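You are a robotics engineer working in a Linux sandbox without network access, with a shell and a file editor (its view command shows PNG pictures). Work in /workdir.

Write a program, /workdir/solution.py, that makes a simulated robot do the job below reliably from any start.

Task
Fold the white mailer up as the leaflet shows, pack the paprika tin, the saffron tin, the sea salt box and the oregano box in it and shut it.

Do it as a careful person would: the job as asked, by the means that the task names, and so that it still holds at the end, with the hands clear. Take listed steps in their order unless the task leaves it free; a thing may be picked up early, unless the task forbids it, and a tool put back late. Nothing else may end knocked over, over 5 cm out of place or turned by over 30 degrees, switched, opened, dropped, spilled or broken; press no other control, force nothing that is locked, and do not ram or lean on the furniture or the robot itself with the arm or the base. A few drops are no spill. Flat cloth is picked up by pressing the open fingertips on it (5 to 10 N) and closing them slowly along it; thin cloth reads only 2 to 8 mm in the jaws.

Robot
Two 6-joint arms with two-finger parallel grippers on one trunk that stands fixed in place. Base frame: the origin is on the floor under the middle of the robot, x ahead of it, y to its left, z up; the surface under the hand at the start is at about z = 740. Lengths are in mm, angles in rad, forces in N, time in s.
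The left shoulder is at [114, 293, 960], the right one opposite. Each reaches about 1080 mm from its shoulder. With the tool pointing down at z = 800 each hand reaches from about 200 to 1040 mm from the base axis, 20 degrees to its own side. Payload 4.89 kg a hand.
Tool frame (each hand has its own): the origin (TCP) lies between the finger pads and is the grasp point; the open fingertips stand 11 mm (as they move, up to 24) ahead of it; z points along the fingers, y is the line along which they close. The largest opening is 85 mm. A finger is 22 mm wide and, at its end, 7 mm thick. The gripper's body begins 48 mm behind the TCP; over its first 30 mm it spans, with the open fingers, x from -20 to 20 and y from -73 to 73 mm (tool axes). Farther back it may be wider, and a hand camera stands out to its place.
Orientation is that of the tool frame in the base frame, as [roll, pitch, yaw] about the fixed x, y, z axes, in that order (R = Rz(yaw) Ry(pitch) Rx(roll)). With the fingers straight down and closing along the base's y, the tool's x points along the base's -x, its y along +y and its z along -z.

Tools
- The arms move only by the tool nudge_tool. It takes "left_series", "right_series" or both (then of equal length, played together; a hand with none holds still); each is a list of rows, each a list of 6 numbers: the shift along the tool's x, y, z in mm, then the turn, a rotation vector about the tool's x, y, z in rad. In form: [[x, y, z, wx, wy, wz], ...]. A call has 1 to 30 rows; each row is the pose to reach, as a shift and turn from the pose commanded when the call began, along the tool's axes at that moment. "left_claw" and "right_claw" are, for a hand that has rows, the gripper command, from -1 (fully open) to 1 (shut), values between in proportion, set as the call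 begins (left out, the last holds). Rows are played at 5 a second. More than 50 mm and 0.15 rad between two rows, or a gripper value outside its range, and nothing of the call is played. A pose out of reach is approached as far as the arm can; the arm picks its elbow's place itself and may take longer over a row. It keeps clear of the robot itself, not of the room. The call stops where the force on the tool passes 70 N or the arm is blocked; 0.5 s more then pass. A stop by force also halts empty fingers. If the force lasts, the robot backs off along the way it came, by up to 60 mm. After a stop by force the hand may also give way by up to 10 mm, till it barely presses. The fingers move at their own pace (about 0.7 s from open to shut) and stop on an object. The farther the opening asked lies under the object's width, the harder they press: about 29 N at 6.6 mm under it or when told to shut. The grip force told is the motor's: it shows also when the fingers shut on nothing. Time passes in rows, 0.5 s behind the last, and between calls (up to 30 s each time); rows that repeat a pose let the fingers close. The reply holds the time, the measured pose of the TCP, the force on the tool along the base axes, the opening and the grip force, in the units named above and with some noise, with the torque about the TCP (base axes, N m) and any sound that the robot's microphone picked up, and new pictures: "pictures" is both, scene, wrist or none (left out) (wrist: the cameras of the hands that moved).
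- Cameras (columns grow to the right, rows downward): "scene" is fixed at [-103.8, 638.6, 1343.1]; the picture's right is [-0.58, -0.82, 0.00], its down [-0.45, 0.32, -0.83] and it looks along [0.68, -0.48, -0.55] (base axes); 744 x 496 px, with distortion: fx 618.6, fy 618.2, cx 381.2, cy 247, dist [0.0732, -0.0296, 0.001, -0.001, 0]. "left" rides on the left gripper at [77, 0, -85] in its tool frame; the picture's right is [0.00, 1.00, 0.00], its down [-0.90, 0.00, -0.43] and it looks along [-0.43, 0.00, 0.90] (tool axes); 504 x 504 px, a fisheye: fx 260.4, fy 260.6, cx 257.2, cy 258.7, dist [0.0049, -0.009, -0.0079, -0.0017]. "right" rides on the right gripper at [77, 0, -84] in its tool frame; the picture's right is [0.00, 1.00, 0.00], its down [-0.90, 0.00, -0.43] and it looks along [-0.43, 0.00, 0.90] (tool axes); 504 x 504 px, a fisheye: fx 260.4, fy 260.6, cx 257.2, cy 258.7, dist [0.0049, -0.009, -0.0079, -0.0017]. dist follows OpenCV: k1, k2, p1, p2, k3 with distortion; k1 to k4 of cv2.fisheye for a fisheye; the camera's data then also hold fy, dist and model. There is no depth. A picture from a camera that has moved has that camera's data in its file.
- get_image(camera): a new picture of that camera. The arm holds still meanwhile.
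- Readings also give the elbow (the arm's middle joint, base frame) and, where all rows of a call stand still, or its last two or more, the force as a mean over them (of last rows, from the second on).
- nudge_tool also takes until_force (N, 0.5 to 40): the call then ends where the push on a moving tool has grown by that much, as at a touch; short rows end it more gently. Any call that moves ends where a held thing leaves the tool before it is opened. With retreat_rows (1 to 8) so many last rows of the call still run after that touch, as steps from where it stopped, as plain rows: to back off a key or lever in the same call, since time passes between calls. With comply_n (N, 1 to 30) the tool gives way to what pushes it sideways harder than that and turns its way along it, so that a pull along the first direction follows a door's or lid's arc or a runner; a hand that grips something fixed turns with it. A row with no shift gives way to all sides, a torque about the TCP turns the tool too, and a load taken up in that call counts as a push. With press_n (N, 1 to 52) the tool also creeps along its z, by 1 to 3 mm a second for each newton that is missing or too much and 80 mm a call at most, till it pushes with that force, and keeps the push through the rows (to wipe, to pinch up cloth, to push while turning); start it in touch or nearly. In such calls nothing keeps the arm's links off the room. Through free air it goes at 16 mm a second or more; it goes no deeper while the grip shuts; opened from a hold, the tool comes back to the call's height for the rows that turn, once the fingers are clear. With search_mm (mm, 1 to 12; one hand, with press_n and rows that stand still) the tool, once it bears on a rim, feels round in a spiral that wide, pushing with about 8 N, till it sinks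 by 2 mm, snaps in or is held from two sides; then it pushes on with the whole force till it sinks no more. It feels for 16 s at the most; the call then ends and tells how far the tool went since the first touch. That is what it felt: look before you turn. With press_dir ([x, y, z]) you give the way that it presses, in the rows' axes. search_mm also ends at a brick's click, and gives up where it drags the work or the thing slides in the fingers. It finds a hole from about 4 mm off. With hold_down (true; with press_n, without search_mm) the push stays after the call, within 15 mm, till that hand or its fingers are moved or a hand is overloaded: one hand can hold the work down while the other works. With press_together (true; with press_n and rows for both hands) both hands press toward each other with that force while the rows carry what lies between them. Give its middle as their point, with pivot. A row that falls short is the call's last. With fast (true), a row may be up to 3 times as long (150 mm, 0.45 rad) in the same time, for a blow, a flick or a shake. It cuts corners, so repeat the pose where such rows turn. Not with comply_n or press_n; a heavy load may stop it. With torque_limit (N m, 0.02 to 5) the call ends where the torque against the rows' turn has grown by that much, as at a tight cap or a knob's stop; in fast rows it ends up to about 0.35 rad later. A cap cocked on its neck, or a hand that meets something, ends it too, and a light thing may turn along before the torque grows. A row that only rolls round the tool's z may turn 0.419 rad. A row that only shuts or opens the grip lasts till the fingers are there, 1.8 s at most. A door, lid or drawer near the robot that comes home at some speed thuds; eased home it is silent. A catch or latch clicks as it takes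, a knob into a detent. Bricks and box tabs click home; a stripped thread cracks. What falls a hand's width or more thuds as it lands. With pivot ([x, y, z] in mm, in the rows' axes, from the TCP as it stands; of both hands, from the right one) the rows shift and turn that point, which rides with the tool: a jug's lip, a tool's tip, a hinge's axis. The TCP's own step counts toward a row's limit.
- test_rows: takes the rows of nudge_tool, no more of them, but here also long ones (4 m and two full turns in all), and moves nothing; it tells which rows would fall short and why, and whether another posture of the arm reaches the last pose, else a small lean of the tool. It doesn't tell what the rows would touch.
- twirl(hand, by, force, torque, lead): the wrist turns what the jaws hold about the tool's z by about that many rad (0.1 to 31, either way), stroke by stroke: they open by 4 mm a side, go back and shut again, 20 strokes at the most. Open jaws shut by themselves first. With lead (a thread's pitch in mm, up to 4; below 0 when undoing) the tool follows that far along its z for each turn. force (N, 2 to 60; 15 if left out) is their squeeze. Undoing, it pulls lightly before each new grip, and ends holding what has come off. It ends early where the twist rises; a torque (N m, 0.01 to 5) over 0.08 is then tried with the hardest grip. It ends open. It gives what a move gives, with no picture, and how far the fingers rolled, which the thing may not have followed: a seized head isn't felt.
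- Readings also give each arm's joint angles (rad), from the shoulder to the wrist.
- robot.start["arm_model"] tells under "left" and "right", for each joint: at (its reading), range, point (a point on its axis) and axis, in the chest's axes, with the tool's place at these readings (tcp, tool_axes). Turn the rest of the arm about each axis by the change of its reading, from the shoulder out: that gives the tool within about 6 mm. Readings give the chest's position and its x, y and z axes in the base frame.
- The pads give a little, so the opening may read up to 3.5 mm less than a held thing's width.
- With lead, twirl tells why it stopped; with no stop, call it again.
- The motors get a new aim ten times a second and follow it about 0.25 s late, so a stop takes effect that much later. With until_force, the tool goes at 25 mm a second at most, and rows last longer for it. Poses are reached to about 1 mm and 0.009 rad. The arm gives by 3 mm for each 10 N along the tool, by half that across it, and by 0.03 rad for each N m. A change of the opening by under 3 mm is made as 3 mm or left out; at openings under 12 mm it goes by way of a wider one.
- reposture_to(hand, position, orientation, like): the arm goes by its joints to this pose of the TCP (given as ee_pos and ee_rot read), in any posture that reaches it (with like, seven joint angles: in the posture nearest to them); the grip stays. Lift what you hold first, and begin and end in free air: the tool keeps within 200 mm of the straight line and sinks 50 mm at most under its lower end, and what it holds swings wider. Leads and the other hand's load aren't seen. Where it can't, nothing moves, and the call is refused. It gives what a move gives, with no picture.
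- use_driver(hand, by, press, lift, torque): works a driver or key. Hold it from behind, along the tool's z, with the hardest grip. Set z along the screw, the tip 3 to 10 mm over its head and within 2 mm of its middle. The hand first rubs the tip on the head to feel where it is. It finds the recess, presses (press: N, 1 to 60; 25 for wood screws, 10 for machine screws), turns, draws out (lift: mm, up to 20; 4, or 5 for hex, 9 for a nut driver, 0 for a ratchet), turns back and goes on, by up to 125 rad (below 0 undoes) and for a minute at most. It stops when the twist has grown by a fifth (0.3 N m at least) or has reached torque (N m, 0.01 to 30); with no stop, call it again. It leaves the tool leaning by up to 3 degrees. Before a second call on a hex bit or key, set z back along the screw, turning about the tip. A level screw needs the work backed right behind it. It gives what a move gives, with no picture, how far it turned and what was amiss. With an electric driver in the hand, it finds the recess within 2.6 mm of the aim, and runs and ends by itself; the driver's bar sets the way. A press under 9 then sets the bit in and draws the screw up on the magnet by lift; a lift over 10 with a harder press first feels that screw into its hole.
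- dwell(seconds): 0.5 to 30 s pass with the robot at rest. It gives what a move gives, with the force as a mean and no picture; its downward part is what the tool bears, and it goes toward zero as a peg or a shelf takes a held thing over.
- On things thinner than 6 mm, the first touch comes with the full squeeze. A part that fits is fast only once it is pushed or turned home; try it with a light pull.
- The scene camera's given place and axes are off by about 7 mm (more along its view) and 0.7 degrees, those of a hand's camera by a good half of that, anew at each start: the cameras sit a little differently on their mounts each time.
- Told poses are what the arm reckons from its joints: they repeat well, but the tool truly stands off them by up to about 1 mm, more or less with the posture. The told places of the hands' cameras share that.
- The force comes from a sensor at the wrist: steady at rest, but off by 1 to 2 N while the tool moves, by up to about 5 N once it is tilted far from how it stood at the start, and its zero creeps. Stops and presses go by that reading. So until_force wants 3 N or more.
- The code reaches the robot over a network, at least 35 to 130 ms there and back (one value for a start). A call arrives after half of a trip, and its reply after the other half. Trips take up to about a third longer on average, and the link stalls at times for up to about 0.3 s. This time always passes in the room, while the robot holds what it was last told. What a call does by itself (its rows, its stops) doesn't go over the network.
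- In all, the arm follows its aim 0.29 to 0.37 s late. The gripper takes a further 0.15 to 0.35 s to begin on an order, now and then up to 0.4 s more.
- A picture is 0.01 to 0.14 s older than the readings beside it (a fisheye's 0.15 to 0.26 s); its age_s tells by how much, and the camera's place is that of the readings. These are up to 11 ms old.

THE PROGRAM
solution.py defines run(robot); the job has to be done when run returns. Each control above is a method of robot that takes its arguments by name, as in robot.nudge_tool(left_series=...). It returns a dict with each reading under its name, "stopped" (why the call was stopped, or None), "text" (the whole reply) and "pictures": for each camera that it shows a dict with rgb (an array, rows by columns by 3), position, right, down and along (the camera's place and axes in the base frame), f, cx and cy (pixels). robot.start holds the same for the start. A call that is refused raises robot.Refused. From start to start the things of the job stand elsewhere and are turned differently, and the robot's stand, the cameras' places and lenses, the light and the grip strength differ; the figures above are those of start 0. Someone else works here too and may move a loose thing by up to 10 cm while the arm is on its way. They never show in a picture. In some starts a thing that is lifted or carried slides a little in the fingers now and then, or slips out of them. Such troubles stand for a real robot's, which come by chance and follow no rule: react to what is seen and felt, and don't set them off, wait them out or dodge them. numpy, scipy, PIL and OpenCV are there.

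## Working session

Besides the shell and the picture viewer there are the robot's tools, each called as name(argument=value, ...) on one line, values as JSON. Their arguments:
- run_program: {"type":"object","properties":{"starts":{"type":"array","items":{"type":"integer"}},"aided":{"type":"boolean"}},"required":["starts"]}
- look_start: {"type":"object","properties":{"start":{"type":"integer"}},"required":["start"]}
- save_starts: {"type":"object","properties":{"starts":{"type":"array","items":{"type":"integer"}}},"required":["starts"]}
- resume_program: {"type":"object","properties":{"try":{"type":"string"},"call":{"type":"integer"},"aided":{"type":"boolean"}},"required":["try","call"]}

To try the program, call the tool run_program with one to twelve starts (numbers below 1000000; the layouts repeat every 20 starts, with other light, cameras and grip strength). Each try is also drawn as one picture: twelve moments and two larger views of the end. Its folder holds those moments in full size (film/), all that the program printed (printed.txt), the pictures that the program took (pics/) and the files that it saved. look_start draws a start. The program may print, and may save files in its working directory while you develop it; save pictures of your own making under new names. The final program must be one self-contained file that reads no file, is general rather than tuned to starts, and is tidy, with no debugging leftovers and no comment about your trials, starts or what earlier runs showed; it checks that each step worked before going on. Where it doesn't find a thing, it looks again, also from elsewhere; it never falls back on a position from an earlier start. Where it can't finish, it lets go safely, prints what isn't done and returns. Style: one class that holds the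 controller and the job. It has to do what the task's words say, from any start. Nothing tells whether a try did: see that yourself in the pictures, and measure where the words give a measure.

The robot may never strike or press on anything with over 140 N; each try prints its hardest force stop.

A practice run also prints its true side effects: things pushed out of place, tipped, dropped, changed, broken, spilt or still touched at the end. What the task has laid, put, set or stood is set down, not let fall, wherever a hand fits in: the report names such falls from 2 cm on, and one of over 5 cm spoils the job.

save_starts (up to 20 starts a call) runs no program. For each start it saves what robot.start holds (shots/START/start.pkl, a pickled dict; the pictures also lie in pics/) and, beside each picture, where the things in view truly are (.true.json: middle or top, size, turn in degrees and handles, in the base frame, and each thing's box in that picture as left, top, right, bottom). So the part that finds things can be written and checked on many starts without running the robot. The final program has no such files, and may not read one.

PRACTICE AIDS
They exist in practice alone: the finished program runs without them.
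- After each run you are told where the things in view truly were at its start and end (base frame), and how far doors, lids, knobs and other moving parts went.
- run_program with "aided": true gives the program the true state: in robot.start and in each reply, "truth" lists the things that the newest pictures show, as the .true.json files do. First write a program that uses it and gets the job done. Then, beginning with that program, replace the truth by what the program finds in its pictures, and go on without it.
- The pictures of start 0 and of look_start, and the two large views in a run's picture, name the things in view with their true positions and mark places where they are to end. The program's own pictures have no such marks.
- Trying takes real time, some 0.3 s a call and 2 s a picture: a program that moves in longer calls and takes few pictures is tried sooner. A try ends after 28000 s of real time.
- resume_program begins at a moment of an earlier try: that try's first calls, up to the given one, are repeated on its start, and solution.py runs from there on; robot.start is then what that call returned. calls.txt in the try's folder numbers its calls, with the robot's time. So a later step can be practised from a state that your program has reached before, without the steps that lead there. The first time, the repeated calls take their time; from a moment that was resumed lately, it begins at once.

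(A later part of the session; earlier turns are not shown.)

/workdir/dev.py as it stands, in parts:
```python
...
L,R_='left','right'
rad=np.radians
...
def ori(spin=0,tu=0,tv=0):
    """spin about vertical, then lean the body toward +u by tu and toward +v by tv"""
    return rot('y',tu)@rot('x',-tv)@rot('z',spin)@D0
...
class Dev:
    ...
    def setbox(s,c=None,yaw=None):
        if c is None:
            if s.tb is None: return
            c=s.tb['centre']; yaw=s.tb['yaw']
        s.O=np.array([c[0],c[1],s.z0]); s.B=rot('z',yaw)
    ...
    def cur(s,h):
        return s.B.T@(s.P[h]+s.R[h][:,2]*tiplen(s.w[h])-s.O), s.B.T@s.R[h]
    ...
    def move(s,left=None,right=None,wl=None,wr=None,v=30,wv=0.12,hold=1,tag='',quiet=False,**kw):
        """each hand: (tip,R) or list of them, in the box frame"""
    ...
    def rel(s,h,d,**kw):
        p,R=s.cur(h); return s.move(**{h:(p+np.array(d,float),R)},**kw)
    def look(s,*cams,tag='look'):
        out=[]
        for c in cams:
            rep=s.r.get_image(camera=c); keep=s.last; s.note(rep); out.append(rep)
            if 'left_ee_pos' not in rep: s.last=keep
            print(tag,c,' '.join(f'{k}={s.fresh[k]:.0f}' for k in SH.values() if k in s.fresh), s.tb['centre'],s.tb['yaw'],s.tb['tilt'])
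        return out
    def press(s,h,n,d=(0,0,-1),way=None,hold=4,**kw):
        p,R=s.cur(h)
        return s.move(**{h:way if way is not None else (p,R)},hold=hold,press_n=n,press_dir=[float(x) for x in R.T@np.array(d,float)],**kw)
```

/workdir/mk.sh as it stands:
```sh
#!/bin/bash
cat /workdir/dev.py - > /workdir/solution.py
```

resume_program(try="003_start5", call=8, aided=true)

```text
start 5: the program ran to its end; ended at 41 s after 13 calls; force stops 0; side effects: kit box is still touched; picture: runs/006_start5/film.png
truly, at the start (base frame, mm): white mailer middle [484.0, -52.0, 741.0], turned -105.0 degrees; paprika tin middle [471.0, 355.0, 749.0], turned -150.0 degrees; white mailer inside top [488.0, -53.0, 743.0], turned -105.0 degrees; saffron tin middle [396.0, -334.0, 748.0], turned -162.0 degrees; sea salt box middle [498.0, -296.0, 749.0], turned -43.0 degrees; oregano box middle [620.0, 182.0, 749.0], turned -131.0 degrees; white mailer left inner wall middle [529.0, 115.0, 741.0], turned to -0.0 degrees (shut 90.0, open 0.0); white mailer left wall top middle [522.0, 87.0, 741.0], turned to -0.0 degrees (shut 90.0, open 0.0); white mailer left outer wall middle [514.0, 59.0, 741.0], turned to -0.0 degrees (shut 90.0, open 0.0); white mailer left front ear middle [438.0, 71.0, 741.0], turned to -0.0 degrees (shut 90.0, open 0.0); white mailer left back ear middle [586.0, 31.0, 741.0], turned to 0.0 degrees (shut 90.0, open 0.0); white mailer left lid wing middle [659.0, 0.0, 741.0], turned to 0.0 degrees (shut 90.0, open 0.0); white mailer front wall middle [409.0, -32.0, 741.0], turned to 0.0 degrees (shut 90.0, open 0.0); white mailer back wall middle [560.0, -73.0, 741.0], turned to -0.0 degrees (shut 90.0, open 0.0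); white mailer lid middle [633.0, -93.0, 741.0], turned to -0.0 degrees (shut 90.0, open 0.0); white mailer right lid wing middle [609.0, -186.0, 741.0], turned to 0.0 degrees (shut 90.0, open 0.0)
truly, at the end (base frame, mm): white mailer middle [485.0, -54.0, 741.0], turned -105.0 degrees; white mailer inside top [489.0, -55.0, 743.0], turned -105.0 degrees; saffron tin middle [396.0, -334.0, 748.0], turned -162.0 degrees; sea salt box middle [498.0, -296.0, 749.0], turned -43.0 degrees; oregano box middle [620.0, 182.0, 749.0], turned -131.0 degrees; white mailer front wall middle [410.0, -34.0, 742.0], turned to 0.2 degrees (shut 90.0, open 0.0); white mailer back wall middle [561.0, -74.0, 742.0], turned to 0.0 degrees (shut 90.0, open 0.0); white mailer right front ear middle [384.0, -138.0, 742.0], turned to 0.0 degrees (shut 90.0, open 0.0); white mailer right outer wall middle [456.0, -165.0, 742.0], turned to 0.0 degrees (shut 90.0, open 0.0); white mailer right back ear middle [532.0, -177.0, 742.0], turned to 0.0 degrees (shut 90.0, open 0.0); white mailer left outer wall middle [515.0, 57.0, 741.0], turned to 0.0 degrees (shut 90.0, open 0.0); white mailer left back ear middle [587.0, 30.0, 742.0], turned to 0.0 degrees (shut 90.0, open 0.0); white mailer left front ear middle [439.0, 69.0, 742.0], turned to 0.0 degrees (shut 90.0, open 0.0); white mailer right wall top middle [448.0, -194.0, 742.0], turned to -0.0 degrees (shut 90.0, open 0.0); white mailer lid middle [635.0, -94.0, 742.0], turned to 0.0 degrees (shut 90.0, open 0.0); white mailer left wall top middle [522.0, 86.0, 742.0], turned to -0.0 degrees (shut 90.0, open 0.0)
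truly, parts that move: white mailer left inner wall turns from 90 (shut) to 0 (open) degrees: -0 at the start, -0 to -0 on the way, -0 at the end; white mailer left wall top turns from 90 (shut) to 0 (open) degrees: -0 at the start, -0 to -0 on the way, -0 at the end; white mailer left outer wall turns from 90 (shut) to 0 (open) degrees: -0 at the start, -0 to -0 on the way, 0 at the end; white mailer left front ear turns from 90 (shut) to 0 (open) degrees: -0 at the start, -0 to -0 on the way, 0 at the end; white mailer left back ear turns from 90 (shut) to 0 (open) degrees: 0 at the start, 0 to 0 on the way, 0 at the end; white mailer left lid wing turns from 90 (shut) to 0 (open) degrees: 0 at the start, 0 to 0 on the way, 0 at the end; white mailer front wall turns from 90 (shut) to 0 (open) degrees: 0 at the start, 0 to 6.9 on the way, 0.2 at the end; white mailer back wall turns from 90 (shut) to 0 (open) degrees: -0 at the start, -0 to 0.1 on the way, 0 at the end
          t=18 L [-47.5, 14.7, 8.8] F[-1.0, 0.6, -0.6] w0 R [49.9, -115.0, 2.8] F[-0.6, 0.5, -0.3] w0
       box=[484.0, -53.0, 742.0],-105.0,0
          t=19 L [21.5, 9.0, 8.6] F[-1.2, -0.0, -0.4] w0 R [24.9, -122.0, 2.3] F[-0.4, 0.1, 0.1] w0
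       box=[484.0, -53.0, 742.0],-105.0,0
touchL    t=21 L [21.4, 9.1, 7.0] F[-0.9, 0.1, 1.6] w0 R [24.9, -121.9, 2.4] F[-0.3, -0.2, 0.0] w0 STOP:stopped in row 6 (left hand): the force on the tool changed by as much as was asked; the c
       box=[484.0, -53.0, 741.0],-105.0,0
          t=24 L [21.6, 9.4, 5.6] F[-2.8, -4.5, 17.4] w0 R [24.9, -122.1, 2.5] F[-0.3, -0.0, 0.1] w0
       box=[484.0, -53.0, 741.0],-105.0,0
table     t=26 L [21.6, 9.4, 5.6] F[-3.3, -4.6, 19.3] w0 R [24.7, -122.6, -0.2] F[0.0, 0.3, -0.1] w0 STOP:stopped in row 9 (right hand): the force on the tool changed by as much as was asked; the 
       box=[484.0, -53.0, 741.0],-105.0,0
edge      t=28 L [21.7, 9.6, 5.6] F[-3.4, -4.5, 19.2] w0 R [25.0, -118.3, -0.2] F[-0.1, -0.1, -0.3] w0 STOP:stopped in row 6 (right hand): the force on the tool changed by as much as was asked; the 
       box=[484.0, -53.0, 741.0],-105.0,0
pre       t=30 L [21.9, 9.9, 5.7] F[-2.6, -2.6, 19.3] w0 R [24.9, -114.1, -0.4] F[-0.4, -4.8, 1.2] w0
       box=[485.0, -54.0, 741.0],-105.0,0
a3        t=32 L [21.9, 10.3, 5.7] F[-1.8, -0.9, 19.9] w0 R [25.0, -113.9, 2.1] F[-0.3, -6.2, -1.4] w0
      F=2 box=[485.0, -54.0, 741.0],-105.0,0
a3        t=33 L [22.0, 10.5, 5.7] F[-1.5, -0.1, 19.8] w0 R [25.1, -113.6, 4.7] F[-0.3, -5.7, -2.2] w0
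      F=5 box=[485.0, -54.0, 741.0],-105.0,0
a3        t=35 L [21.9, 10.7, 5.6] F[-1.3, 0.6, 19.6] w0 R [24.9, -112.8, 8.2] F[0.5, -5.9, -1.8] w0
      F=7 box=[485.0, -54.0, 741.0],-105.0,0
a3        t=37 L [21.9, 10.7, 5.6] F[-1.3, 0.4, 19.8] w0 R [24.6, -105.8, 11.7] F[-0.3, 0.1, -0.1] w0
       box=[485.0, -54.0, 741.0],-105.0,0
a4        t=39 L [21.9, 10.7, 5.6] F[-1.3, 0.3, 19.8] w0 R [24.8, -94.5, 15.5] F[-0.8, 0.0, -0.4] w0
       box=[485.0, -54.0, 741.0],-105.0,0
a4        t=41 L [21.9, 10.7, 5.6] F[-1.3, 0.4, 19.8] w0 R [25.2, -80.4, 19.8] F[-0.4, -0.1, -0.0] w0
       box=[485.0, -54.0, 741.0],-105.0,0
```

```bash
cd /workdir; ./mk.sh <<'EOF'
def run(robot):
    s=Dev(robot); s.setbox([485,-54],-105)
    Bq=ori(0,0,0)
    s.press(L,32,hold_down=True,hold=8)
    s.press(R_,16,(0,1,0),hold=8,tag='pre')
    for a in (3,3,3,3):
        p,Q=s.cur(R_)
        s.press(R_,16,(0,1,0),way=(p+[0,0,a],Q),v=1.5,hold=0,pictures='wrist',tag=f'a{a}')
    for i in range(3):
        s.rel(R_,[0,4,0],v=2,hold=2,pictures='wrist')
EOF
```

```text
(no output)
```

resume_program(try="006_start5", call=15, aided=true)

```text
start 5: the program ran to its end; ended at 44 s after 9 calls; force stops 0; side effects: kit box is still touched; kit box front is still touched; picture: runs/007_start5/film.png
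truly, at the start (base frame, mm): white mailer middle [484.0, -52.0, 741.0], turned -105.0 degrees; paprika tin middle [471.0, 355.0, 749.0], turned -150.0 degrees; white mailer inside top [488.0, -53.0, 743.0], turned -105.0 degrees; saffron tin middle [396.0, -334.0, 748.0], turned -162.0 degrees; sea salt box middle [498.0, -296.0, 749.0], turned -43.0 degrees; oregano box middle [620.0, 182.0, 749.0], turned -131.0 degrees; white mailer left inner wall middle [529.0, 115.0, 741.0], turned to -0.0 degrees (shut 90.0, open 0.0); white mailer left wall top middle [522.0, 87.0, 741.0], turned to -0.0 degrees (shut 90.0, open 0.0); white mailer left outer wall middle [514.0, 59.0, 741.0], turned to -0.0 degrees (shut 90.0, open 0.0); white mailer left front ear middle [438.0, 71.0, 741.0], turned to -0.0 degrees (shut 90.0, open 0.0); white mailer left back ear middle [586.0, 31.0, 741.0], turned to 0.0 degrees (shut 90.0, open 0.0); white mailer left lid wing middle [659.0, 0.0, 741.0], turned to 0.0 degrees (shut 90.0, open 0.0); white mailer front wall middle [409.0, -32.0, 741.0], turned to 0.0 degrees (shut 90.0, open 0.0); white mailer back wall middle [560.0, -73.0, 741.0], turned to -0.0 degrees (shut 90.0, open 0.0); white mailer lid middle [633.0, -93.0, 741.0], turned to -0.0 degrees (shut 90.0, open 0.0); white mailer right lid wing middle [609.0, -186.0, 741.0], turned to 0.0 degrees (shut 90.0, open 0.0)
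truly, at the end (base frame, mm): white mailer middle [493.0, -56.0, 741.0], turned -104.0 degrees; white mailer inside top [497.0, -57.0, 743.0], turned -104.0 degrees; saffron tin middle [396.0, -334.0, 748.0], turned -162.0 degrees; sea salt box middle [498.0, -296.0, 749.0], turned -43.0 degrees; oregano box middle [620.0, 182.0, 749.0], turned -131.0 degrees; white mailer front wall middle [419.0, -37.0, 747.0], turned to 12.1 degrees (shut 90.0, open 0.0); white mailer back wall middle [569.0, -75.0, 741.0], turned to 0.0 degrees (shut 90.0, open 0.0); white mailer right front ear middle [393.0, -142.0, 747.0], turned to 0.0 degrees (shut 90.0, open 0.0); white mailer right outer wall middle [465.0, -168.0, 742.0], turned to 0.2 degrees (shut 90.0, open 0.0); white mailer right back ear middle [541.0, -179.0, 741.0], turned to 0.0 degrees (shut 90.0, open 0.0); white mailer left outer wall middle [522.0, 55.0, 741.0], turned to 0.0 degrees (shut 90.0, open 0.0); white mailer left back ear middle [594.0, 29.0, 742.0], turned to 0.0 degrees (shut 90.0, open 0.0); white mailer left front ear middle [446.0, 66.0, 747.0], turned to 0.0 degrees (shut 90.0, open 0.0); white mailer right wall top middle [458.0, -197.0, 742.0], turned to -0.0 degrees (shut 90.0, open 0.0); white mailer lid middle [643.0, -94.0, 742.0], turned to -0.0 degrees (shut 90.0, open 0.0); white mailer left wall top middle [529.0, 84.0, 742.0], turned to -0.0 degrees (shut 90.0, open 0.0)
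truly, parts that move: white mailer left inner wall turns from 90 (shut) to 0 (open) degrees: -0 at the start, -0 to -0 on the way, -0 at the end; white mailer left wall top turns from 90 (shut) to 0 (open) degrees: -0 at the start, -0 to -0 on the way, -0 at the end; white mailer left outer wall turns from 90 (shut) to 0 (open) degrees: -0 at the start, -0 to -0 on the way, 0 at the end; white mailer left front ear turns from 90 (shut) to 0 (open) degrees: -0 at the start, -0 to -0 on the way, 0 at the end; white mailer left back ear turns from 90 (shut) to 0 (open) degrees: 0 at the start, 0 to 0 on the way, 0 at the end; white mailer left lid wing turns from 90 (shut) to 0 (open) degrees: 0 at the start, 0 to 0 on the way, 0 at the end; white mailer front wall turns from 90 (shut) to 0 (open) degrees: 0 at the start, 0 to 12.1 on the way, 12.1 at the end; white mailer back wall turns from 90 (shut) to 0 (open) degrees: -0 at the start, -0 to 0.1 on the way, 0 at the end
          t=32 L [20.5, 8.7, 5.5] F[-3.0, -4.9, 30.8] w0 R [23.6, -115.5, -0.2] F[-0.4, -6.1, 1.4] w0
       box=[485.0, -54.0, 741.0],-105.0,0
pre       t=35 L [20.4, 11.6, 5.3] F[-1.6, -0.1, 30.8] w0 R [23.8, -112.2, -0.3] F[0.4, -12.5, 1.4] w0
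       box=[488.0, -55.0, 741.0],-105.0,0
a3        t=36 L [20.4, 11.9, 5.3] F[-0.9, 3.7, 30.5] w0 R [23.9, -112.0, 1.1] F[0.5, -15.4, -0.9] w0
      F=1 box=[488.0, -55.0, 741.0],-105.0,0
a3        t=37 L [20.4, 12.0, 5.3] F[-0.6, 4.1, 30.4] w0 R [24.0, -111.7, 4.1] F[-0.0, -15.3, -1.0] w0
      F=4 box=[488.0, -55.0, 741.0],-105.0,0
a3        t=38 L [20.4, 12.1, 5.3] F[-0.7, 4.1, 30.4] w0 R [23.9, -111.2, 7.6] F[-2.7, -13.9, -1.4] w0
      F=8 box=[488.0, -55.0, 741.0],-105.0,0
a3        t=39 L [20.4, 12.2, 5.3] F[-0.6, 4.5, 30.3] w0 R [24.1, -110.4, 10.5] F[-0.2, -14.1, -1.4] w0
      F=12 box=[488.0, -55.0, 741.0],-105.0,0
          t=41 L [20.6, 13.6, 5.2] F[-1.4, 7.2, 30.7] w0 R [24.6, -109.1, 10.3] F[-0.3, -20.0, 0.6] w0
      F=12 box=[490.0, -55.0, 741.0],-105.0,0
          t=42 L [20.6, 15.6, 5.1] F[-0.8, 12.5, 30.6] w0 R [25.2, -107.2, 10.2] F[-0.0, -25.4, 1.5] w0
      F=11 box=[491.0, -56.0, 741.0],-104.0,0
          t=44 L [20.4, 16.6, 5.0] F[-0.1, 16.0, 30.7] w0 R [25.1, -104.5, 11.0] F[0.7, -30.0, 1.7] w0
      F=12 box=[493.0, -56.0, 741.0],-104.0,0
```

```bash
cd /workdir; ./mk.sh <<'EOF'
def run(robot):
    s=Dev(robot); s.setbox([488.3,-55],-105)
    Bq=ori(0,0,0)
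    p,Q=s.cur(R_); print(p)
    p0=p-[0,52*(1-np.cos(rad(12))),52*np.sin(rad(12))]+[0,1.5,0]
    for a in (18,24,30):
        q=p0+np.array([0,52*(1-np.cos(rad(a))),52*np.sin(rad(a))])
        s.move(right=(q,Bq),v=3,hold=2,pictures='wrist',tag=f'a{a}')
    s.rel(R_,[0,-15,0],v=3,hold=4,pictures='wrist',tag='free')
    s.rel(R_,[0,-10,0],v=3,hold=4,pictures='wrist',tag='free')
    s.move(right=([24,-125,2],Bq),hold=2)
    for v in (-105,-95,-85):
        s.move(right=([24,v,2+(v+105)*0.8],Bq),v=4,hold=3,pictures='wrist',tag=f'v{v}')
    s.move(right=([24,-120,18],Bq),v=8,hold=3,pictures='wrist',tag='free')
    for v in (-80,-72,-64):
        s.move(right=([24,v,25],Bq),v=4,hold=3,pictures='wrist',tag=f'v{v}')
    s.move(right=([24,-110,25],Bq),v=8,hold=3,pictures='wrist',tag='free')
    robot.dwell(seconds=10); s.look('right')
EOF
```

```text
(no output)
```

resume_program(try="007_start5", call=21, aided=true)

```text
start 5: the program ran to its end; ended at 78 s after 16 calls; force stops 1, the hardest at 70 N; side effects: kit box is still touched; picture: runs/008_start5/film.png
truly, at the start (base frame, mm): white mailer middle [484.0, -52.0, 741.0], turned -105.0 degrees; paprika tin middle [471.0, 355.0, 749.0], turned -150.0 degrees; white mailer inside top [488.0, -53.0, 743.0], turned -105.0 degrees; saffron tin middle [396.0, -334.0, 748.0], turned -162.0 degrees; sea salt box middle [498.0, -296.0, 749.0], turned -43.0 degrees; oregano box middle [620.0, 182.0, 749.0], turned -131.0 degrees; white mailer left inner wall middle [529.0, 115.0, 741.0], turned to -0.0 degrees (shut 90.0, open 0.0); white mailer left wall top middle [522.0, 87.0, 741.0], turned to -0.0 degrees (shut 90.0, open 0.0); white mailer left outer wall middle [514.0, 59.0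, 741.0], turned to -0.0 degrees (shut 90.0, open 0.0); white mailer left front ear middle [438.0, 71.0, 741.0], turned to -0.0 degrees (shut 90.0, open 0.0); white mailer left back ear middle [586.0, 31.0, 741.0], turned to 0.0 degrees (shut 90.0, open 0.0); white mailer left lid wing middle [659.0, 0.0, 741.0], turned to 0.0 degrees (shut 90.0, open 0.0); white mailer front wall middle [409.0, -32.0, 741.0], turned to 0.0 degrees (shut 90.0, open 0.0); white mailer back wall middle [560.0, -73.0, 741.0], turned to -0.0 degrees (shut 90.0, open 0.0); white mailer lid middle [633.0, -93.0, 741.0], turned to -0.0 degrees (shut 90.0, open 0.0); white mailer right lid wing middle [609.0, -186.0, 741.0], turned to 0.0 degrees (shut 90.0, open 0.0)
truly, at the end (base frame, mm): white mailer middle [511.0, -63.0, 741.0], turned -105.0 degrees; white mailer inside top [515.0, -64.0, 743.0], turned -105.0 degrees; saffron tin middle [396.0, -334.0, 748.0], turned -162.0 degrees; sea salt box middle [502.0, -302.0, 749.0], turned -50.0 degrees; oregano box middle [620.0, 182.0, 749.0], turned -131.0 degrees; white mailer front wall middle [436.0, -43.0, 747.0], turned to 12.0 degrees (shut 90.0, open 0.0); white mailer back wall middle [586.0, -83.0, 742.0], turned to 0.1 degrees (shut 90.0, open 0.0); white mailer right front ear middle [410.0, -146.0, 747.0], turned to 0.0 degrees (shut 90.0, open 0.0); white mailer right outer wall middle [481.0, -174.0, 742.0], turned to 0.0 degrees (shut 90.0, open 0.0); white mailer left outer wall middle [541.0, 48.0, 742.0], turned to 0.2 degrees (shut 90.0, open 0.0); white mailer right back ear middle [557.0, -186.0, 742.0], turned to 0.3 degrees (shut 90.0, open 0.0); white mailer left front ear middle [465.0, 61.0, 747.0], turned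 to 0.0 degrees (shut 90.0, open 0.0); white mailer right wall top middle [473.0, -203.0, 742.0], turned to 0.3 degrees (shut 90.0, open 0.0); white mailer left back ear middle [613.0, 21.0, 742.0], turned to 0.3 degrees (shut 90.0, open 0.0); white mailer left wall top middle [549.0, 77.0, 742.0], turned to -0.0 degrees (shut 90.0, open 0.0); white mailer lid middle [660.0, -103.0, 742.0], turned to -0.0 degrees (shut 90.0, open 0.0)
truly, parts that move: white mailer left inner wall turns from 90 (shut) to 0 (open) degrees: -0 at the start, -0 to -0 on the way, -0 at the end; white mailer left wall top turns from 90 (shut) to 0 (open) degrees: -0 at the start, -0.1 to -0 on the way, -0 at the end; white mailer left outer wall turns from 90 (shut) to 0 (open) degrees: -0 at the start, -0 to 0.9 on the way, 0.2 at the end; white mailer left front ear turns from 90 (shut) to 0 (open) degrees: -0 at the start, -0 to -0 on the way, 0 at the end; white mailer left back ear turns from 90 (shut) to 0 (open) degrees: 0 at the start, 0 to 0.4 on the way, 0.3 at the end; white mailer left lid wing turns from 90 (shut) to 0 (open) degrees: 0 at the start, 0 to 0 on the way, 0 at the end; white mailer front wall turns from 90 (shut) to 0 (open) degrees: 0 at the start, 0 to 31.5 on the way, 12 at the end; white mailer back wall turns from 90 (shut) to 0 (open) degrees: -0 at the start, -0 to 0.6 on the way, 0.1 at the end
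6.1] F[-0.6, -16.0, -0.2] w0
      F=18 box=[488.0, -55.0, 741.0],-105.0,0
a24       t=42 L [20.4, 9.2, 5.3] F[-0.9, 3.9, 31.7] w0 R [24.2, -110.2, 21.5] F[-0.6, -16.4, 1.7] w0
      F=24 box=[489.0, -55.0, 741.0],-105.0,0
a30       t=44 L [20.4, 9.2, 5.2] F[-1.1, 3.3, 32.7] w0 R [24.1, -107.1, 27.2] F[-0.0, -14.7, 3.0] w0
      F=32 box=[489.0, -55.0, 741.0],-105.0,0
free      t=46 L [20.4, 9.2, 5.3] F[-1.2, 2.7, 33.4] w0 R [23.8, -116.7, 26.9] F[-0.3, 0.2, -0.2] w0
      F=11 box=[489.0, -55.0, 741.0],-105.0,0
free      t=48 L [20.4, 9.2, 5.3] F[-1.2, 2.6, 33.4] w0 R [23.7, -126.7, 26.5] F[-0.7, 0.0, -0.2] w0
      F=11 box=[489.0, -55.0, 741.0],-105.0,0
          t=50 L [20.4, 9.2, 5.3] F[-1.2, 2.5, 33.5] w0 R [24.0, -120.3, 2.9] F[-0.8, 0.2, 0.2] w0
      F=11 box=[489.0, -55.0, 741.0],-105.0,0
v-105     t=52 L [19.7, 10.6, 6.6] F[0.5, 0.9, 4.2] w0 R [23.1, -110.9, 3.4] F[-0.2, -0.3, 0.0] w0 STOP:stopped in row 7 (left hand): the force on the tool passed its limit at 70 N (the readings |stops so far: 1, the hardest at 70 N
      Lo=1 Ro=0 F=11 box=[494.0, -56.0, 741.0],-105.0,0
v-95      t=54 L [19.8, 11.1, 6.7] F[-1.5, 2.4, 3.7] w0 R [24.8, -97.6, 9.9] F[-0.6, -4.1, -0.7] w0 |stops so far: 1, the hardest at 70 N
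      Ro=0 F=17 box=[503.0, -60.0, 741.0],-105.0,0
v-85      t=56 L [19.5, 11.3, 6.8] F[-1.8, 2.5, 4.2] w0 R [24.7, -86.8, 17.7] F[0.3, -3.5, -1.8] w0 |stops so far: 1, the hardest at 70 N
      F=24 B=1 box=[511.0, -63.0, 742.0],-105.0,1
free      t=58 L [19.6, 10.9, 6.6] F[-1.4, 1.7, 4.0] w0 R [24.6, -120.7, 18.2] F[-0.6, 0.2, -0.3] w0 |stops so far: 1, the hardest at 70 N
      F=12 box=[511.0, -63.0, 741.0],-105.0,0
v-80      t=62 L [19.6, 10.8, 6.6] F[-1.4, 1.4, 4.0] w0 R [24.6, -81.0, 25.0] F[-0.5, 0.2, 0.0] w0 |stops so far: 1, the hardest at 70 N
      F=12 box=[511.0, -63.0, 741.0],-105.0,0
v-72      t=63 L [19.6, 10.8, 6.5] F[-1.4, 1.4, 4.0] w0 R [24.1, -72.7, 24.9] F[-0.6, -0.1, 0.1] w0 |stops so far: 1, the hardest at 70 N
      F=12 box=[511.0, -63.0, 741.0],-105.0,0
v-64      t=65 L [19.7, 10.7, 6.4] F[-1.4, 1.3, 4.0] w0 R [24.2, -64.9, 25.2] F[-0.6, 0.3, -0.2] w0 |stops so far: 1, the hardest at 70 N
      F=12 box=[511.0, -63.0, 741.0],-105.0,0
free      t=68 L [19.7, 10.7, 6.4] F[-1.4, 1.3, 4.0] w0 R [24.7, -110.9, 25.2] F[-0.6, 0.2, -0.1] w0 |stops so far: 1, the hardest at 70 N
      F=12 box=[511.0, -63.0, 741.0],-105.0,0
look right Lt=-0 Lo=0 Rt=0 Ro=0 F=12 B=0 lid=-0 LFe=0 RFe=0 LBe=0 RBe=0 [511.0, -63.0, 741.0] -105.0 0
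```

```bash
cd /workdir; ./mk.sh <<'EOF'
def run(robot):
    s=Dev(robot); s.setbox([488.8,-55],-105)
    Bq=ori(0,0,0)
    def at(a,r=52): return np.array([24,-51.5-11-r*np.cos(rad(a))-1.5*np.sin(rad(a)),r*np.sin(rad(a))-1])
    for a in (38,45,52,60):
        q=at(a); q[2]=min(q[2],30)
        s.move(right=(q,Bq),v=3,hold=2,pictures='wrist',tag=f'a{a}')
    s.move(right=([24,-115,20],Bq),v=8,hold=3,pictures='wrist',tag='free')
    s.move(right=([24,-64,25],Bq),v=5,hold=3,pictures='wrist',tag='90')
    s.move(right=([24,-110,25],Bq),v=8,hold=3,pictures='wrist',tag='free')
    robot.dwell(seconds=10); s.look('right')
    s.move(right=[([24,-68,30],Bq),([24,-50,38],ori(0,0,-15))],v=5,hold=3,pictures='wrist',tag='110')
    s.move(right=([24,-110,25],Bq),v=8,hold=3,pictures='wrist',tag='free')
    s.move(right=[([24,-68,30],Bq),([24,-50,38],ori(0,0,-15)),([24,-36,34],ori(0,0,-15))],v=5,hold=3,pictures='wrist',tag='130')
    s.move(right=[([24,-60,42],Bq),([24,-110,25],Bq)],v=8,hold=3,pictures='wrist',tag='free')
    robot.dwell(seconds=20); s.look('right')
EOF
```

```text
(no output)
```

resume_program(try="008_start5", call=24, aided=true)

```text
start 5: the program ran to its end; ended at 100 s after 15 calls; force stops 1, the hardest at 70 N; side effects: kit box is still touched; picture: runs/009_start5/film.png
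truly, at the start (base frame, mm): white mailer middle [484.0, -52.0, 741.0], turned -105.0 degrees; paprika tin middle [471.0, 355.0, 749.0], turned -150.0 degrees; white mailer inside top [488.0, -53.0, 743.0], turned -105.0 degrees; saffron tin middle [396.0, -334.0, 748.0], turned -162.0 degrees; sea salt box middle [498.0, -296.0, 749.0], turned -43.0 degrees; oregano box middle [620.0, 182.0, 749.0], turned -131.0 degrees; white mailer left inner wall middle [529.0, 115.0, 741.0], turned to -0.0 degrees (shut 90.0, open 0.0); white mailer left wall top middle [522.0, 87.0, 741.0], turned to -0.0 degrees (shut 90.0, open 0.0); white mailer left outer wall middle [514.0, 59.0, 741.0], turned to -0.0 degrees (shut 90.0, open 0.0); white mailer left front ear middle [438.0, 71.0, 741.0], turned to -0.0 degrees (shut 90.0, open 0.0); white mailer left back ear middle [586.0, 31.0, 741.0], turned to 0.0 degrees (shut 90.0, open 0.0); white mailer left lid wing middle [659.0, 0.0, 741.0], turned to 0.0 degrees (shut 90.0, open 0.0); white mailer front wall middle [409.0, -32.0, 741.0], turned to 0.0 degrees (shut 90.0, open 0.0); white mailer back wall middle [560.0, -73.0, 741.0], turned to -0.0 degrees (shut 90.0, open 0.0); white mailer lid middle [633.0, -93.0, 741.0], turned to -0.0 degrees (shut 90.0, open 0.0); white mailer right lid wing middle [609.0, -186.0, 741.0], turned to 0.0 degrees (shut 90.0, open 0.0)
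truly, at the end (base frame, mm): white mailer middle [501.0, -59.0, 741.0], turned -105.0 degrees; white mailer inside top [505.0, -60.0, 743.0], turned -105.0 degrees; saffron tin middle [396.0, -334.0, 748.0], turned -162.0 degrees; sea salt box middle [501.0, -299.0, 749.0], turned -47.0 degrees; oregano box middle [620.0, 182.0, 749.0], turned -131.0 degrees; white mailer front wall middle [428.0, -39.0, 751.0], turned to 22.0 degrees (shut 90.0, open 0.0); white mailer back wall middle [576.0, -79.0, 742.0], turned to 0.2 degrees (shut 90.0, open 0.0); white mailer right front ear middle [401.0, -143.0, 751.0], turned to 0.0 degrees (shut 90.0, open 0.0); white mailer right outer wall middle [471.0, -170.0, 742.0], turned to 0.4 degrees (shut 90.0, open 0.0); white mailer left outer wall middle [531.0, 52.0, 742.0], turned to 0.4 degrees (shut 90.0, open 0.0); white mailer right back ear middle [547.0, -182.0, 742.0], turned to 0.1 degrees (shut 90.0, open 0.0); white mailer left back ear middle [603.0, 25.0, 742.0], turned to 1.3 degrees (shut 90.0, open 0.0); white mailer right wall top middle [463.0, -199.0, 742.0], turned to 0.1 degrees (shut 90.0, open 0.0); white mailer left front ear middle [457.0, 64.0, 751.0], turned to 0.0 degrees (shut 90.0, open 0.0); white mailer lid middle [650.0, -99.0, 742.0], turned to -0.2 degrees (shut 90.0, open 0.0); white mailer left wall top middle [538.0, 81.0, 742.0], turned to -0.1 degrees (shut 90.0, open 0.0)
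truly, parts that move: white mailer left inner wall turns from 90 (shut) to 0 (open) degrees: -0 at the start, -0 to -0 on the way, -0 at the end; white mailer left wall top turns from 90 (shut) to 0 (open) degrees: -0 at the start, -0.1 to -0 on the way, -0.1 at the end; white mailer left outer wall turns from 90 (shut) to 0 (open) degrees: -0 at the start, -0 to 0.5 on the way, 0.4 at the end; white mailer left front ear turns from 90 (shut) to 0 (open) degrees: -0 at the start, -0 to -0 on the way, 0 at the end; white mailer left back ear turns from 90 (shut) to 0 (open) degrees: 0 at the start, 0 to 1.4 on the way, 1.3 at the end; white mailer left lid wing turns from 90 (shut) to 0 (open) degrees: 0 at the start, 0 to 0 on the way, 0 at the end; white mailer front wall turns from 90 (shut) to 0 (open) degrees: 0 at the start, 0 to 49.4 on the way, 22 at the end; white mailer back wall turns from 90 (shut) to 0 (open) degrees: -0 at the start, -0 to 0.2 on the way, 0.2 at the end
a38       t=45 L [20.5, 8.9, 5.2] F[-1.1, 3.8, 32.4] w0 R [24.3, -105.7, 30.7] F[2.1, -17.8, 6.0] w0
      F=36 box=[489.0, -55.0, 741.0],-105.0,0
a45       t=47 L [20.4, 9.7, 5.3] F[-1.6, 6.8, 31.1] w0 R [23.7, -103.0, 33.1] F[2.9, -24.1, 12.8] w0
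      F=39 box=[490.0, -55.0, 741.0],-105.0,0
a52       t=48 L [20.4, 10.2, 5.3] F[-1.7, 9.0, 30.2] w0 R [23.5, -100.2, 35.4] F[2.9, -29.8, 19.8] w0
      F=42 box=[490.0, -55.0, 741.0],-105.0,0
a60       t=50 L [20.3, 10.7, 5.0] F[-0.8, 10.6, 31.1] w0 R [23.3, -95.2, 39.8] F[4.3, -34.3, 31.4] w0
      F=49 box=[491.0, -55.0, 741.0],-105.0,0
free      t=52 L [20.2, 10.7, 5.0] F[-0.7, 8.5, 33.7] w0 R [23.3, -109.8, 19.3] F[-1.3, -1.6, 0.7] w0
      F=22 box=[491.0, -55.0, 741.0],-105.0,0
90        t=54 L [19.4, 12.6, 6.4] F[0.2, -2.6, 4.9] w0 R [22.9, -98.0, 26.7] F[-0.7, 0.4, 0.3] w0 STOP:stopped in row 7 (left hand): the force on the tool passed its limit at 70 N (the readings |stops so far: 1, the hardest at 70 N
      Lo=0 Ro=0 F=22 LBe=1 box=[501.0, -58.0, 741.0],-105.0,0
free      t=55 L [19.5, 13.0, 6.0] F[-2.6, -1.6, 5.2] w0 R [24.4, -110.5, 25.0] F[-0.4, -0.1, -0.2] w0 |stops so far: 1, the hardest at 70 N
      Lo=0 F=22 LBe=1 box=[501.0, -59.0, 741.0],-105.0,0
look right Lt=-0 Lo=0 Rt=0 Ro=0 F=22 B=0 lid=-0 LFe=0 RFe=0 LBe=1 RBe=0 [501.0, -59.0, 741.0] -105.0 0
110       t=70 L [19.6, 13.2, 5.9] F[-2.3, -0.8, 4.8] w0 R [24.3, -50.6, 38.3] F[-0.6, 0.3, -0.1] w0 |stops so far: 1, the hardest at 70 N
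      Lo=0 F=22 LBe=1 box=[501.0, -59.0, 741.0],-105.0,0
free      t=72 L [19.6, 13.2, 5.9] F[-2.3, -0.8, 4.8] w0 R [24.3, -110.3, 25.4] F[-0.4, 0.3, -0.4] w0 |stops so far: 1, the hardest at 70 N
      Lo=0 F=22 LBe=1 box=[501.0, -59.0, 741.0],-105.0,0
130       t=76 L [19.6, 13.2, 5.9] F[-2.2, -0.8, 4.6] w0 R [25.0, -36.8, 34.4] F[-0.7, 0.6, 0.2] w0 |stops so far: 1, the hardest at 70 N
      Lo=0 F=22 LBe=1 box=[501.0, -59.0, 741.0],-105.0,0
free      t=80 L [19.5, 13.3, 5.9] F[-2.2, -0.6, 4.5] w0 R [24.2, -110.7, 25.6] F[-0.2, 0.2, -0.1] w0 |stops so far: 1, the hardest at 70 N
      Lo=0 F=22 LBe=1 box=[501.0, -59.0, 741.0],-105.0,0
look right Lt=-0 Lo=0 Rt=0 Ro=0 F=22 B=0 lid=-0 LFe=0 RFe=0 LBe=1 RBe=0 [501.0, -59.0, 741.0] -105.0 0
```

```bash
cd /workdir; ./mk.sh <<'EOF'
def run(robot):
    s=Dev(robot); s.setbox([488.8,-55],-105)
    Bq=ori(0,0,0)
    def at(a,pre=0,r=52,low=6): 
        r-=pre
        return np.array([24,-51.5-11-r*np.cos(rad(a))-1.5*np.sin(rad(a)),r*np.sin(rad(a))+1.5-1.5*np.cos(rad(a))-low])
    s.rel(R_,[0,-15,0],v=3,hold=4,pictures='wrist',tag='free')
    s.move(right=([24,-122,3],Bq),hold=2)
    a0=s.ang['F']
    for top in (60,90,110,130):
        s.move(right=[(at(a0,-6),Bq),(at(a0,0),Bq)],v=10,hold=2,quiet=True)
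        way=[]
        for a in np.arange(a0,top+0.1,(top-a0)/10):
            pre=np.interp(a,[10,30,60],[3,2,0])
            way.append((at(a,pre,low=np.interp(a,[80,110],[6,1])),Bq))
        s.move(right=way[:6],v=10,hold=2,pictures='wrist',tag='half')
        s.move(right=way[6:],v=10,hold=2,pictures='wrist',tag=f'a{top}')
        s.move(right=[(at(a,-1),Bq) for a in np.arange(top,top-75,-10) if a>15],v=10,hold=2,pictures='wrist',tag='back')
        s.rel(R_,[0,-10,0],v=3,hold=4,pictures='wrist',tag='free')
        a0=s.ang['F']
    robot.dwell(seconds=20); s.look('right')
EOF
```

```text
(no output)
```

resume_program(try="008_start5", call=24, aided=true)

```text
start 5: the program ran to its end; ended at 112 s after 24 calls; force stops 0; side effects: kit box is still touched; kit box front is still touched; picture: runs/010_start5/film.png
truly, at the start (base frame, mm): white mailer middle [484.0, -52.0, 741.0], turned -105.0 degrees; paprika tin middle [471.0, 355.0, 749.0], turned -150.0 degrees; white mailer inside top [488.0, -53.0, 743.0], turned -105.0 degrees; saffron tin middle [396.0, -334.0, 748.0], turned -162.0 degrees; sea salt box middle [498.0, -296.0, 749.0], turned -43.0 degrees; oregano box middle [620.0, 182.0, 749.0], turned -131.0 degrees; white mailer left inner wall middle [529.0, 115.0, 741.0], turned to -0.0 degrees (shut 90.0, open 0.0); white mailer left wall top middle [522.0, 87.0, 741.0], turned to -0.0 degrees (shut 90.0, open 0.0); white mailer left outer wall middle [514.0, 59.0, 741.0], turned to -0.0 degrees (shut 90.0, open 0.0); white mailer left front ear middle [438.0, 71.0, 741.0], turned to -0.0 degrees (shut 90.0, open 0.0); white mailer left back ear middle [586.0, 31.0, 741.0], turned to 0.0 degrees (shut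 90.0, open 0.0); white mailer left lid wing middle [659.0, 0.0, 741.0], turned to 0.0 degrees (shut 90.0, open 0.0); white mailer front wall middle [409.0, -32.0, 741.0], turned to 0.0 degrees (shut 90.0, open 0.0); white mailer back wall middle [560.0, -73.0, 741.0], turned to -0.0 degrees (shut 90.0, open 0.0); white mailer lid middle [633.0, -93.0, 741.0], turned to -0.0 degrees (shut 90.0, open 0.0); white mailer right lid wing middle [609.0, -186.0, 741.0], turned to 0.0 degrees (shut 90.0, open 0.0)
truly, at the end (base frame, mm): white mailer middle [489.0, -55.0, 741.0], turned -105.0 degrees; white mailer inside top [493.0, -56.0, 743.0], turned -105.0 degrees; saffron tin middle [396.0, -334.0, 748.0], turned -162.0 degrees; sea salt box middle [498.0, -296.0, 749.0], turned -43.0 degrees; oregano box middle [620.0, 182.0, 749.0], turned -131.0 degrees; white mailer front wall middle [422.0, -38.0, 761.0], turned to 47.1 degrees (shut 90.0, open 0.0); white mailer back wall middle [565.0, -75.0, 741.0], turned to 0.1 degrees (shut 90.0, open 0.0); white mailer right front ear middle [396.0, -142.0, 760.0], turned to 0.0 degrees (shut 90.0, open 0.0); white mailer right outer wall middle [460.0, -166.0, 742.0], turned to 0.2 degrees (shut 90.0, open 0.0); white mailer right back ear middle [536.0, -178.0, 742.0], turned to 0.1 degrees (shut 90.0, open 0.0); white mailer left outer wall middle [518.0, 56.0, 742.0], turned to 0.0 degrees (shut 90.0, open 0.0); white mailer left back ear middle [591.0, 29.0, 742.0], turned to 0.0 degrees (shut 90.0, open 0.0); white mailer right wall top middle [453.0, -195.0, 742.0], turned to -0.0 degrees (shut 90.0, open 0.0); white mailer left front ear middle [450.0, 66.0, 760.0], turned to 0.0 degrees (shut 90.0, open 0.0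); white mailer lid middle [639.0, -94.0, 742.0], turned to -0.0 degrees (shut 90.0, open 0.0); white mailer left wall top middle [526.0, 85.0, 742.0], turned to -0.0 degrees (shut 90.0, open 0.0)
truly, parts that move: white mailer left inner wall turns from 90 (shut) to 0 (open) degrees: -0 at the start, -0 to -0 on the way, -0 at the end; white mailer left wall top turns from 90 (shut) to 0 (open) degrees: -0 at the start, -0 to -0 on the way, -0 at the end; white mailer left outer wall turns from 90 (shut) to 0 (open) degrees: -0 at the start, -0 to -0 on the way, 0 at the end; white mailer left front ear turns from 90 (shut) to 0 (open) degrees: -0 at the start, -0 to -0 on the way, 0 at the end; white mailer left back ear turns from 90 (shut) to 0 (open) degrees: 0 at the start, 0 to 0 on the way, 0 at the end; white mailer left lid wing turns from 90 (shut) to 0 (open) degrees: 0 at the start, 0 to 0 on the way, 0 at the end; white mailer front wall turns from 90 (shut) to 0 (open) degrees: 0 at the start, 0 to 128.2 on the way, 47.1 at the end; white mailer back wall turns from 90 (shut) to 0 (open) degrees: -0 at the start, -0 to 0.1 on the way, 0.1 at the end
 w0
      F=11 box=[489.0, -55.0, 741.0],-105.0,0
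half      t=51 L [20.6, 10.1, 5.1] F[-0.9, 6.5, 31.4] w0 R [24.1, -105.1, 23.8] F[-0.1, -16.9, 5.2] w0
      F=34 box=[490.0, -55.0, 741.0],-105.0,0
a60       t=54 L [20.6, 10.0, 5.1] F[-0.9, 5.9, 32.0] w0 R [23.5, -85.9, 39.8] F[-1.9, -5.4, 1.4] w0
      F=63 box=[490.0, -55.0, 741.0],-105.0,0
back      t=56 L [20.6, 10.0, 5.1] F[-1.0, 5.6, 32.3] w0 R [24.0, -107.3, 11.9] F[-0.6, 0.0, -0.1] w0
      F=30 box=[490.0, -55.0, 741.0],-105.0,0
free      t=58 L [20.6, 9.9, 5.1] F[-1.0, 5.5, 32.3] w0 R [23.5, -117.2, 11.9] F[-0.1, 0.4, 0.1] w0
      F=30 box=[490.0, -55.0, 741.0],-105.0,0
half      t=62 L [20.6, 9.9, 5.1] F[-1.0, 5.5, 32.2] w0 R [23.8, -85.5, 38.9] F[-0.6, -3.2, -1.4] w0
      F=64 box=[490.0, -55.0, 741.0],-105.0,0
a90       t=64 L [20.6, 9.9, 5.1] F[-1.0, 5.4, 32.2] w0 R [24.0, -60.2, 48.8] F[-0.4, -3.5, -0.7] w0
      F=93 box=[490.0, -55.0, 741.0],-105.0,0
back      t=67 L [20.6, 9.9, 5.1] F[-1.1, 5.2, 32.4] w0 R [23.8, -107.4, 12.0] F[-0.6, 0.0, 0.2] w0
      F=47 box=[490.0, -55.0, 741.0],-105.0,0
free      t=69 L [20.5, 9.8, 5.1] F[-1.2, 5.1, 32.4] w0 R [23.5, -117.5, 11.9] F[-0.4, 0.3, 0.1] w0
      F=47 box=[490.0, -55.0, 741.0],-105.0,0
half      t=73 L [20.5, 9.8, 5.1] F[-1.2, 5.0, 32.4] w0 R [24.1, -69.7, 45.6] F[-0.5, -2.3, -0.4] w0
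      F=82 box=[490.0, -55.0, 741.0],-105.0,0
a110      t=75 L [20.5, 9.7, 5.1] F[-1.2, 4.9, 32.3] w0 R [23.4, -40.9, 52.4] F[-0.3, -1.9, 2.6] w0
      F=104 box=[490.0, -55.0, 741.0],-105.0,0
back      t=78 L [20.5, 9.7, 5.1] F[-1.2, 4.7, 32.5] w0 R [23.8, -98.9, 28.4] F[-0.8, 0.7, 0.9] w0
      F=30 box=[490.0, -55.0, 741.0],-105.0,0
free      t=80 L [20.5, 9.7, 5.1] F[-1.2, 4.6, 32.5] w0 R [23.7, -108.3, 28.5] F[-0.7, 0.3, -0.1] w0
      F=42 box=[490.0, -55.0, 741.0],-105.0,0
half      t=84 L [20.5, 9.6, 5.1] F[-1.2, 4.5, 32.5] w0 R [23.6, -63.0, 48.2] F[0.0, -2.0, -0.5] w0
      F=90 box=[489.0, -55.0, 741.0],-105.0,0
a130      t=86 L [20.5, 9.6, 5.1] F[-1.2, 4.5, 32.5] w0 R [23.6, -25.0, 43.5] F[-0.6, -0.9, 2.5] w0
      F=128 box=[489.0, -55.0, 741.0],-105.0,0
back      t=89 L [20.5, 9.6, 5.1] F[-1.2, 4.6, 32.4] w0 R [23.1, -84.9, 42.1] F[-0.0, -3.7, 7.1] w0
      F=49 box=[489.0, -55.0, 741.0],-105.0,0
free      t=91 L [20.6, 9.6, 5.2] F[-1.2, 4.3, 32.6] w0 R [24.0, -94.7, 40.6] F[-1.0, 0.4, 0.3] w0
      F=47 box=[489.0, -55.0, 741.0],-105.0,0
look right Lt=-0 Lo=0 Rt=-0 Ro=0 F=47 B=0 lid=-0 LFe=0 RFe=0 LBe=0 RBe=0 [489.0, -55.0, 741.0] -105.0 0
```

```bash
cd /workdir; ./mk.sh <<'EOF'
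def run(robot):
    s=Dev(robot); s.setbox([489.4,-55],-105)
    Bq=ori(0,0,0)
    def at(a,r=46):
        if a<90: return np.array([24,-51.5-11-52*np.cos(rad(a))-1.5*np.sin(rad(a)),52*np.sin(rad(a))+1.5-1.5*np.cos(rad(a))-6])
        return np.array([24,-51.5-11-r*np.cos(rad(a))-1.5*np.sin(rad(a)),r*np.sin(rad(a))+1.5-1.5*np.cos(rad(a))])
    s.rel(L,[0,0,15],hold=3)
    A=ori(0,-30,15)
    s.move(left=[([-20,35,20],A),([-20,35,10],A)],hold=2)
    s.rel(L,[0,0,-15],v=1,until_force=4,tag='touchL')
    s.press(L,15,hold_down=True,hold=8)
    a0=47
    for top in (120,150,170,180):
        way=[(at(a),Bq) for a in np.linspace(a0,top,12)]
        if a0<90: s.move(right=[(at(a0)+[0,-10,15],Bq),(at(a0)+[0,-10,0],Bq)],v=20,quiet=True)
        else: s.move(right=[(at(90)+[0,-10,15],Bq),(at(90)+[0,-10,0],Bq)],v=20,quiet=True)
        s.move(right=way,v=10,hold=2,pictures='wrist',tag=f'a{top}')
        s.move(right=[(at(a),Bq) for a in np.arange(top,89,-10)]+[(at(90)+[0,-15,15],Bq),(at(90)+[0,-50,15],Bq)],v=10,hold=4,pictures='wrist',tag='back')
        a0=s.ang['F']
    robot.dwell(seconds=30); s.look('right')
    robot.dwell(seconds=30); s.look('right')
EOF
```

```text
(no output)
```

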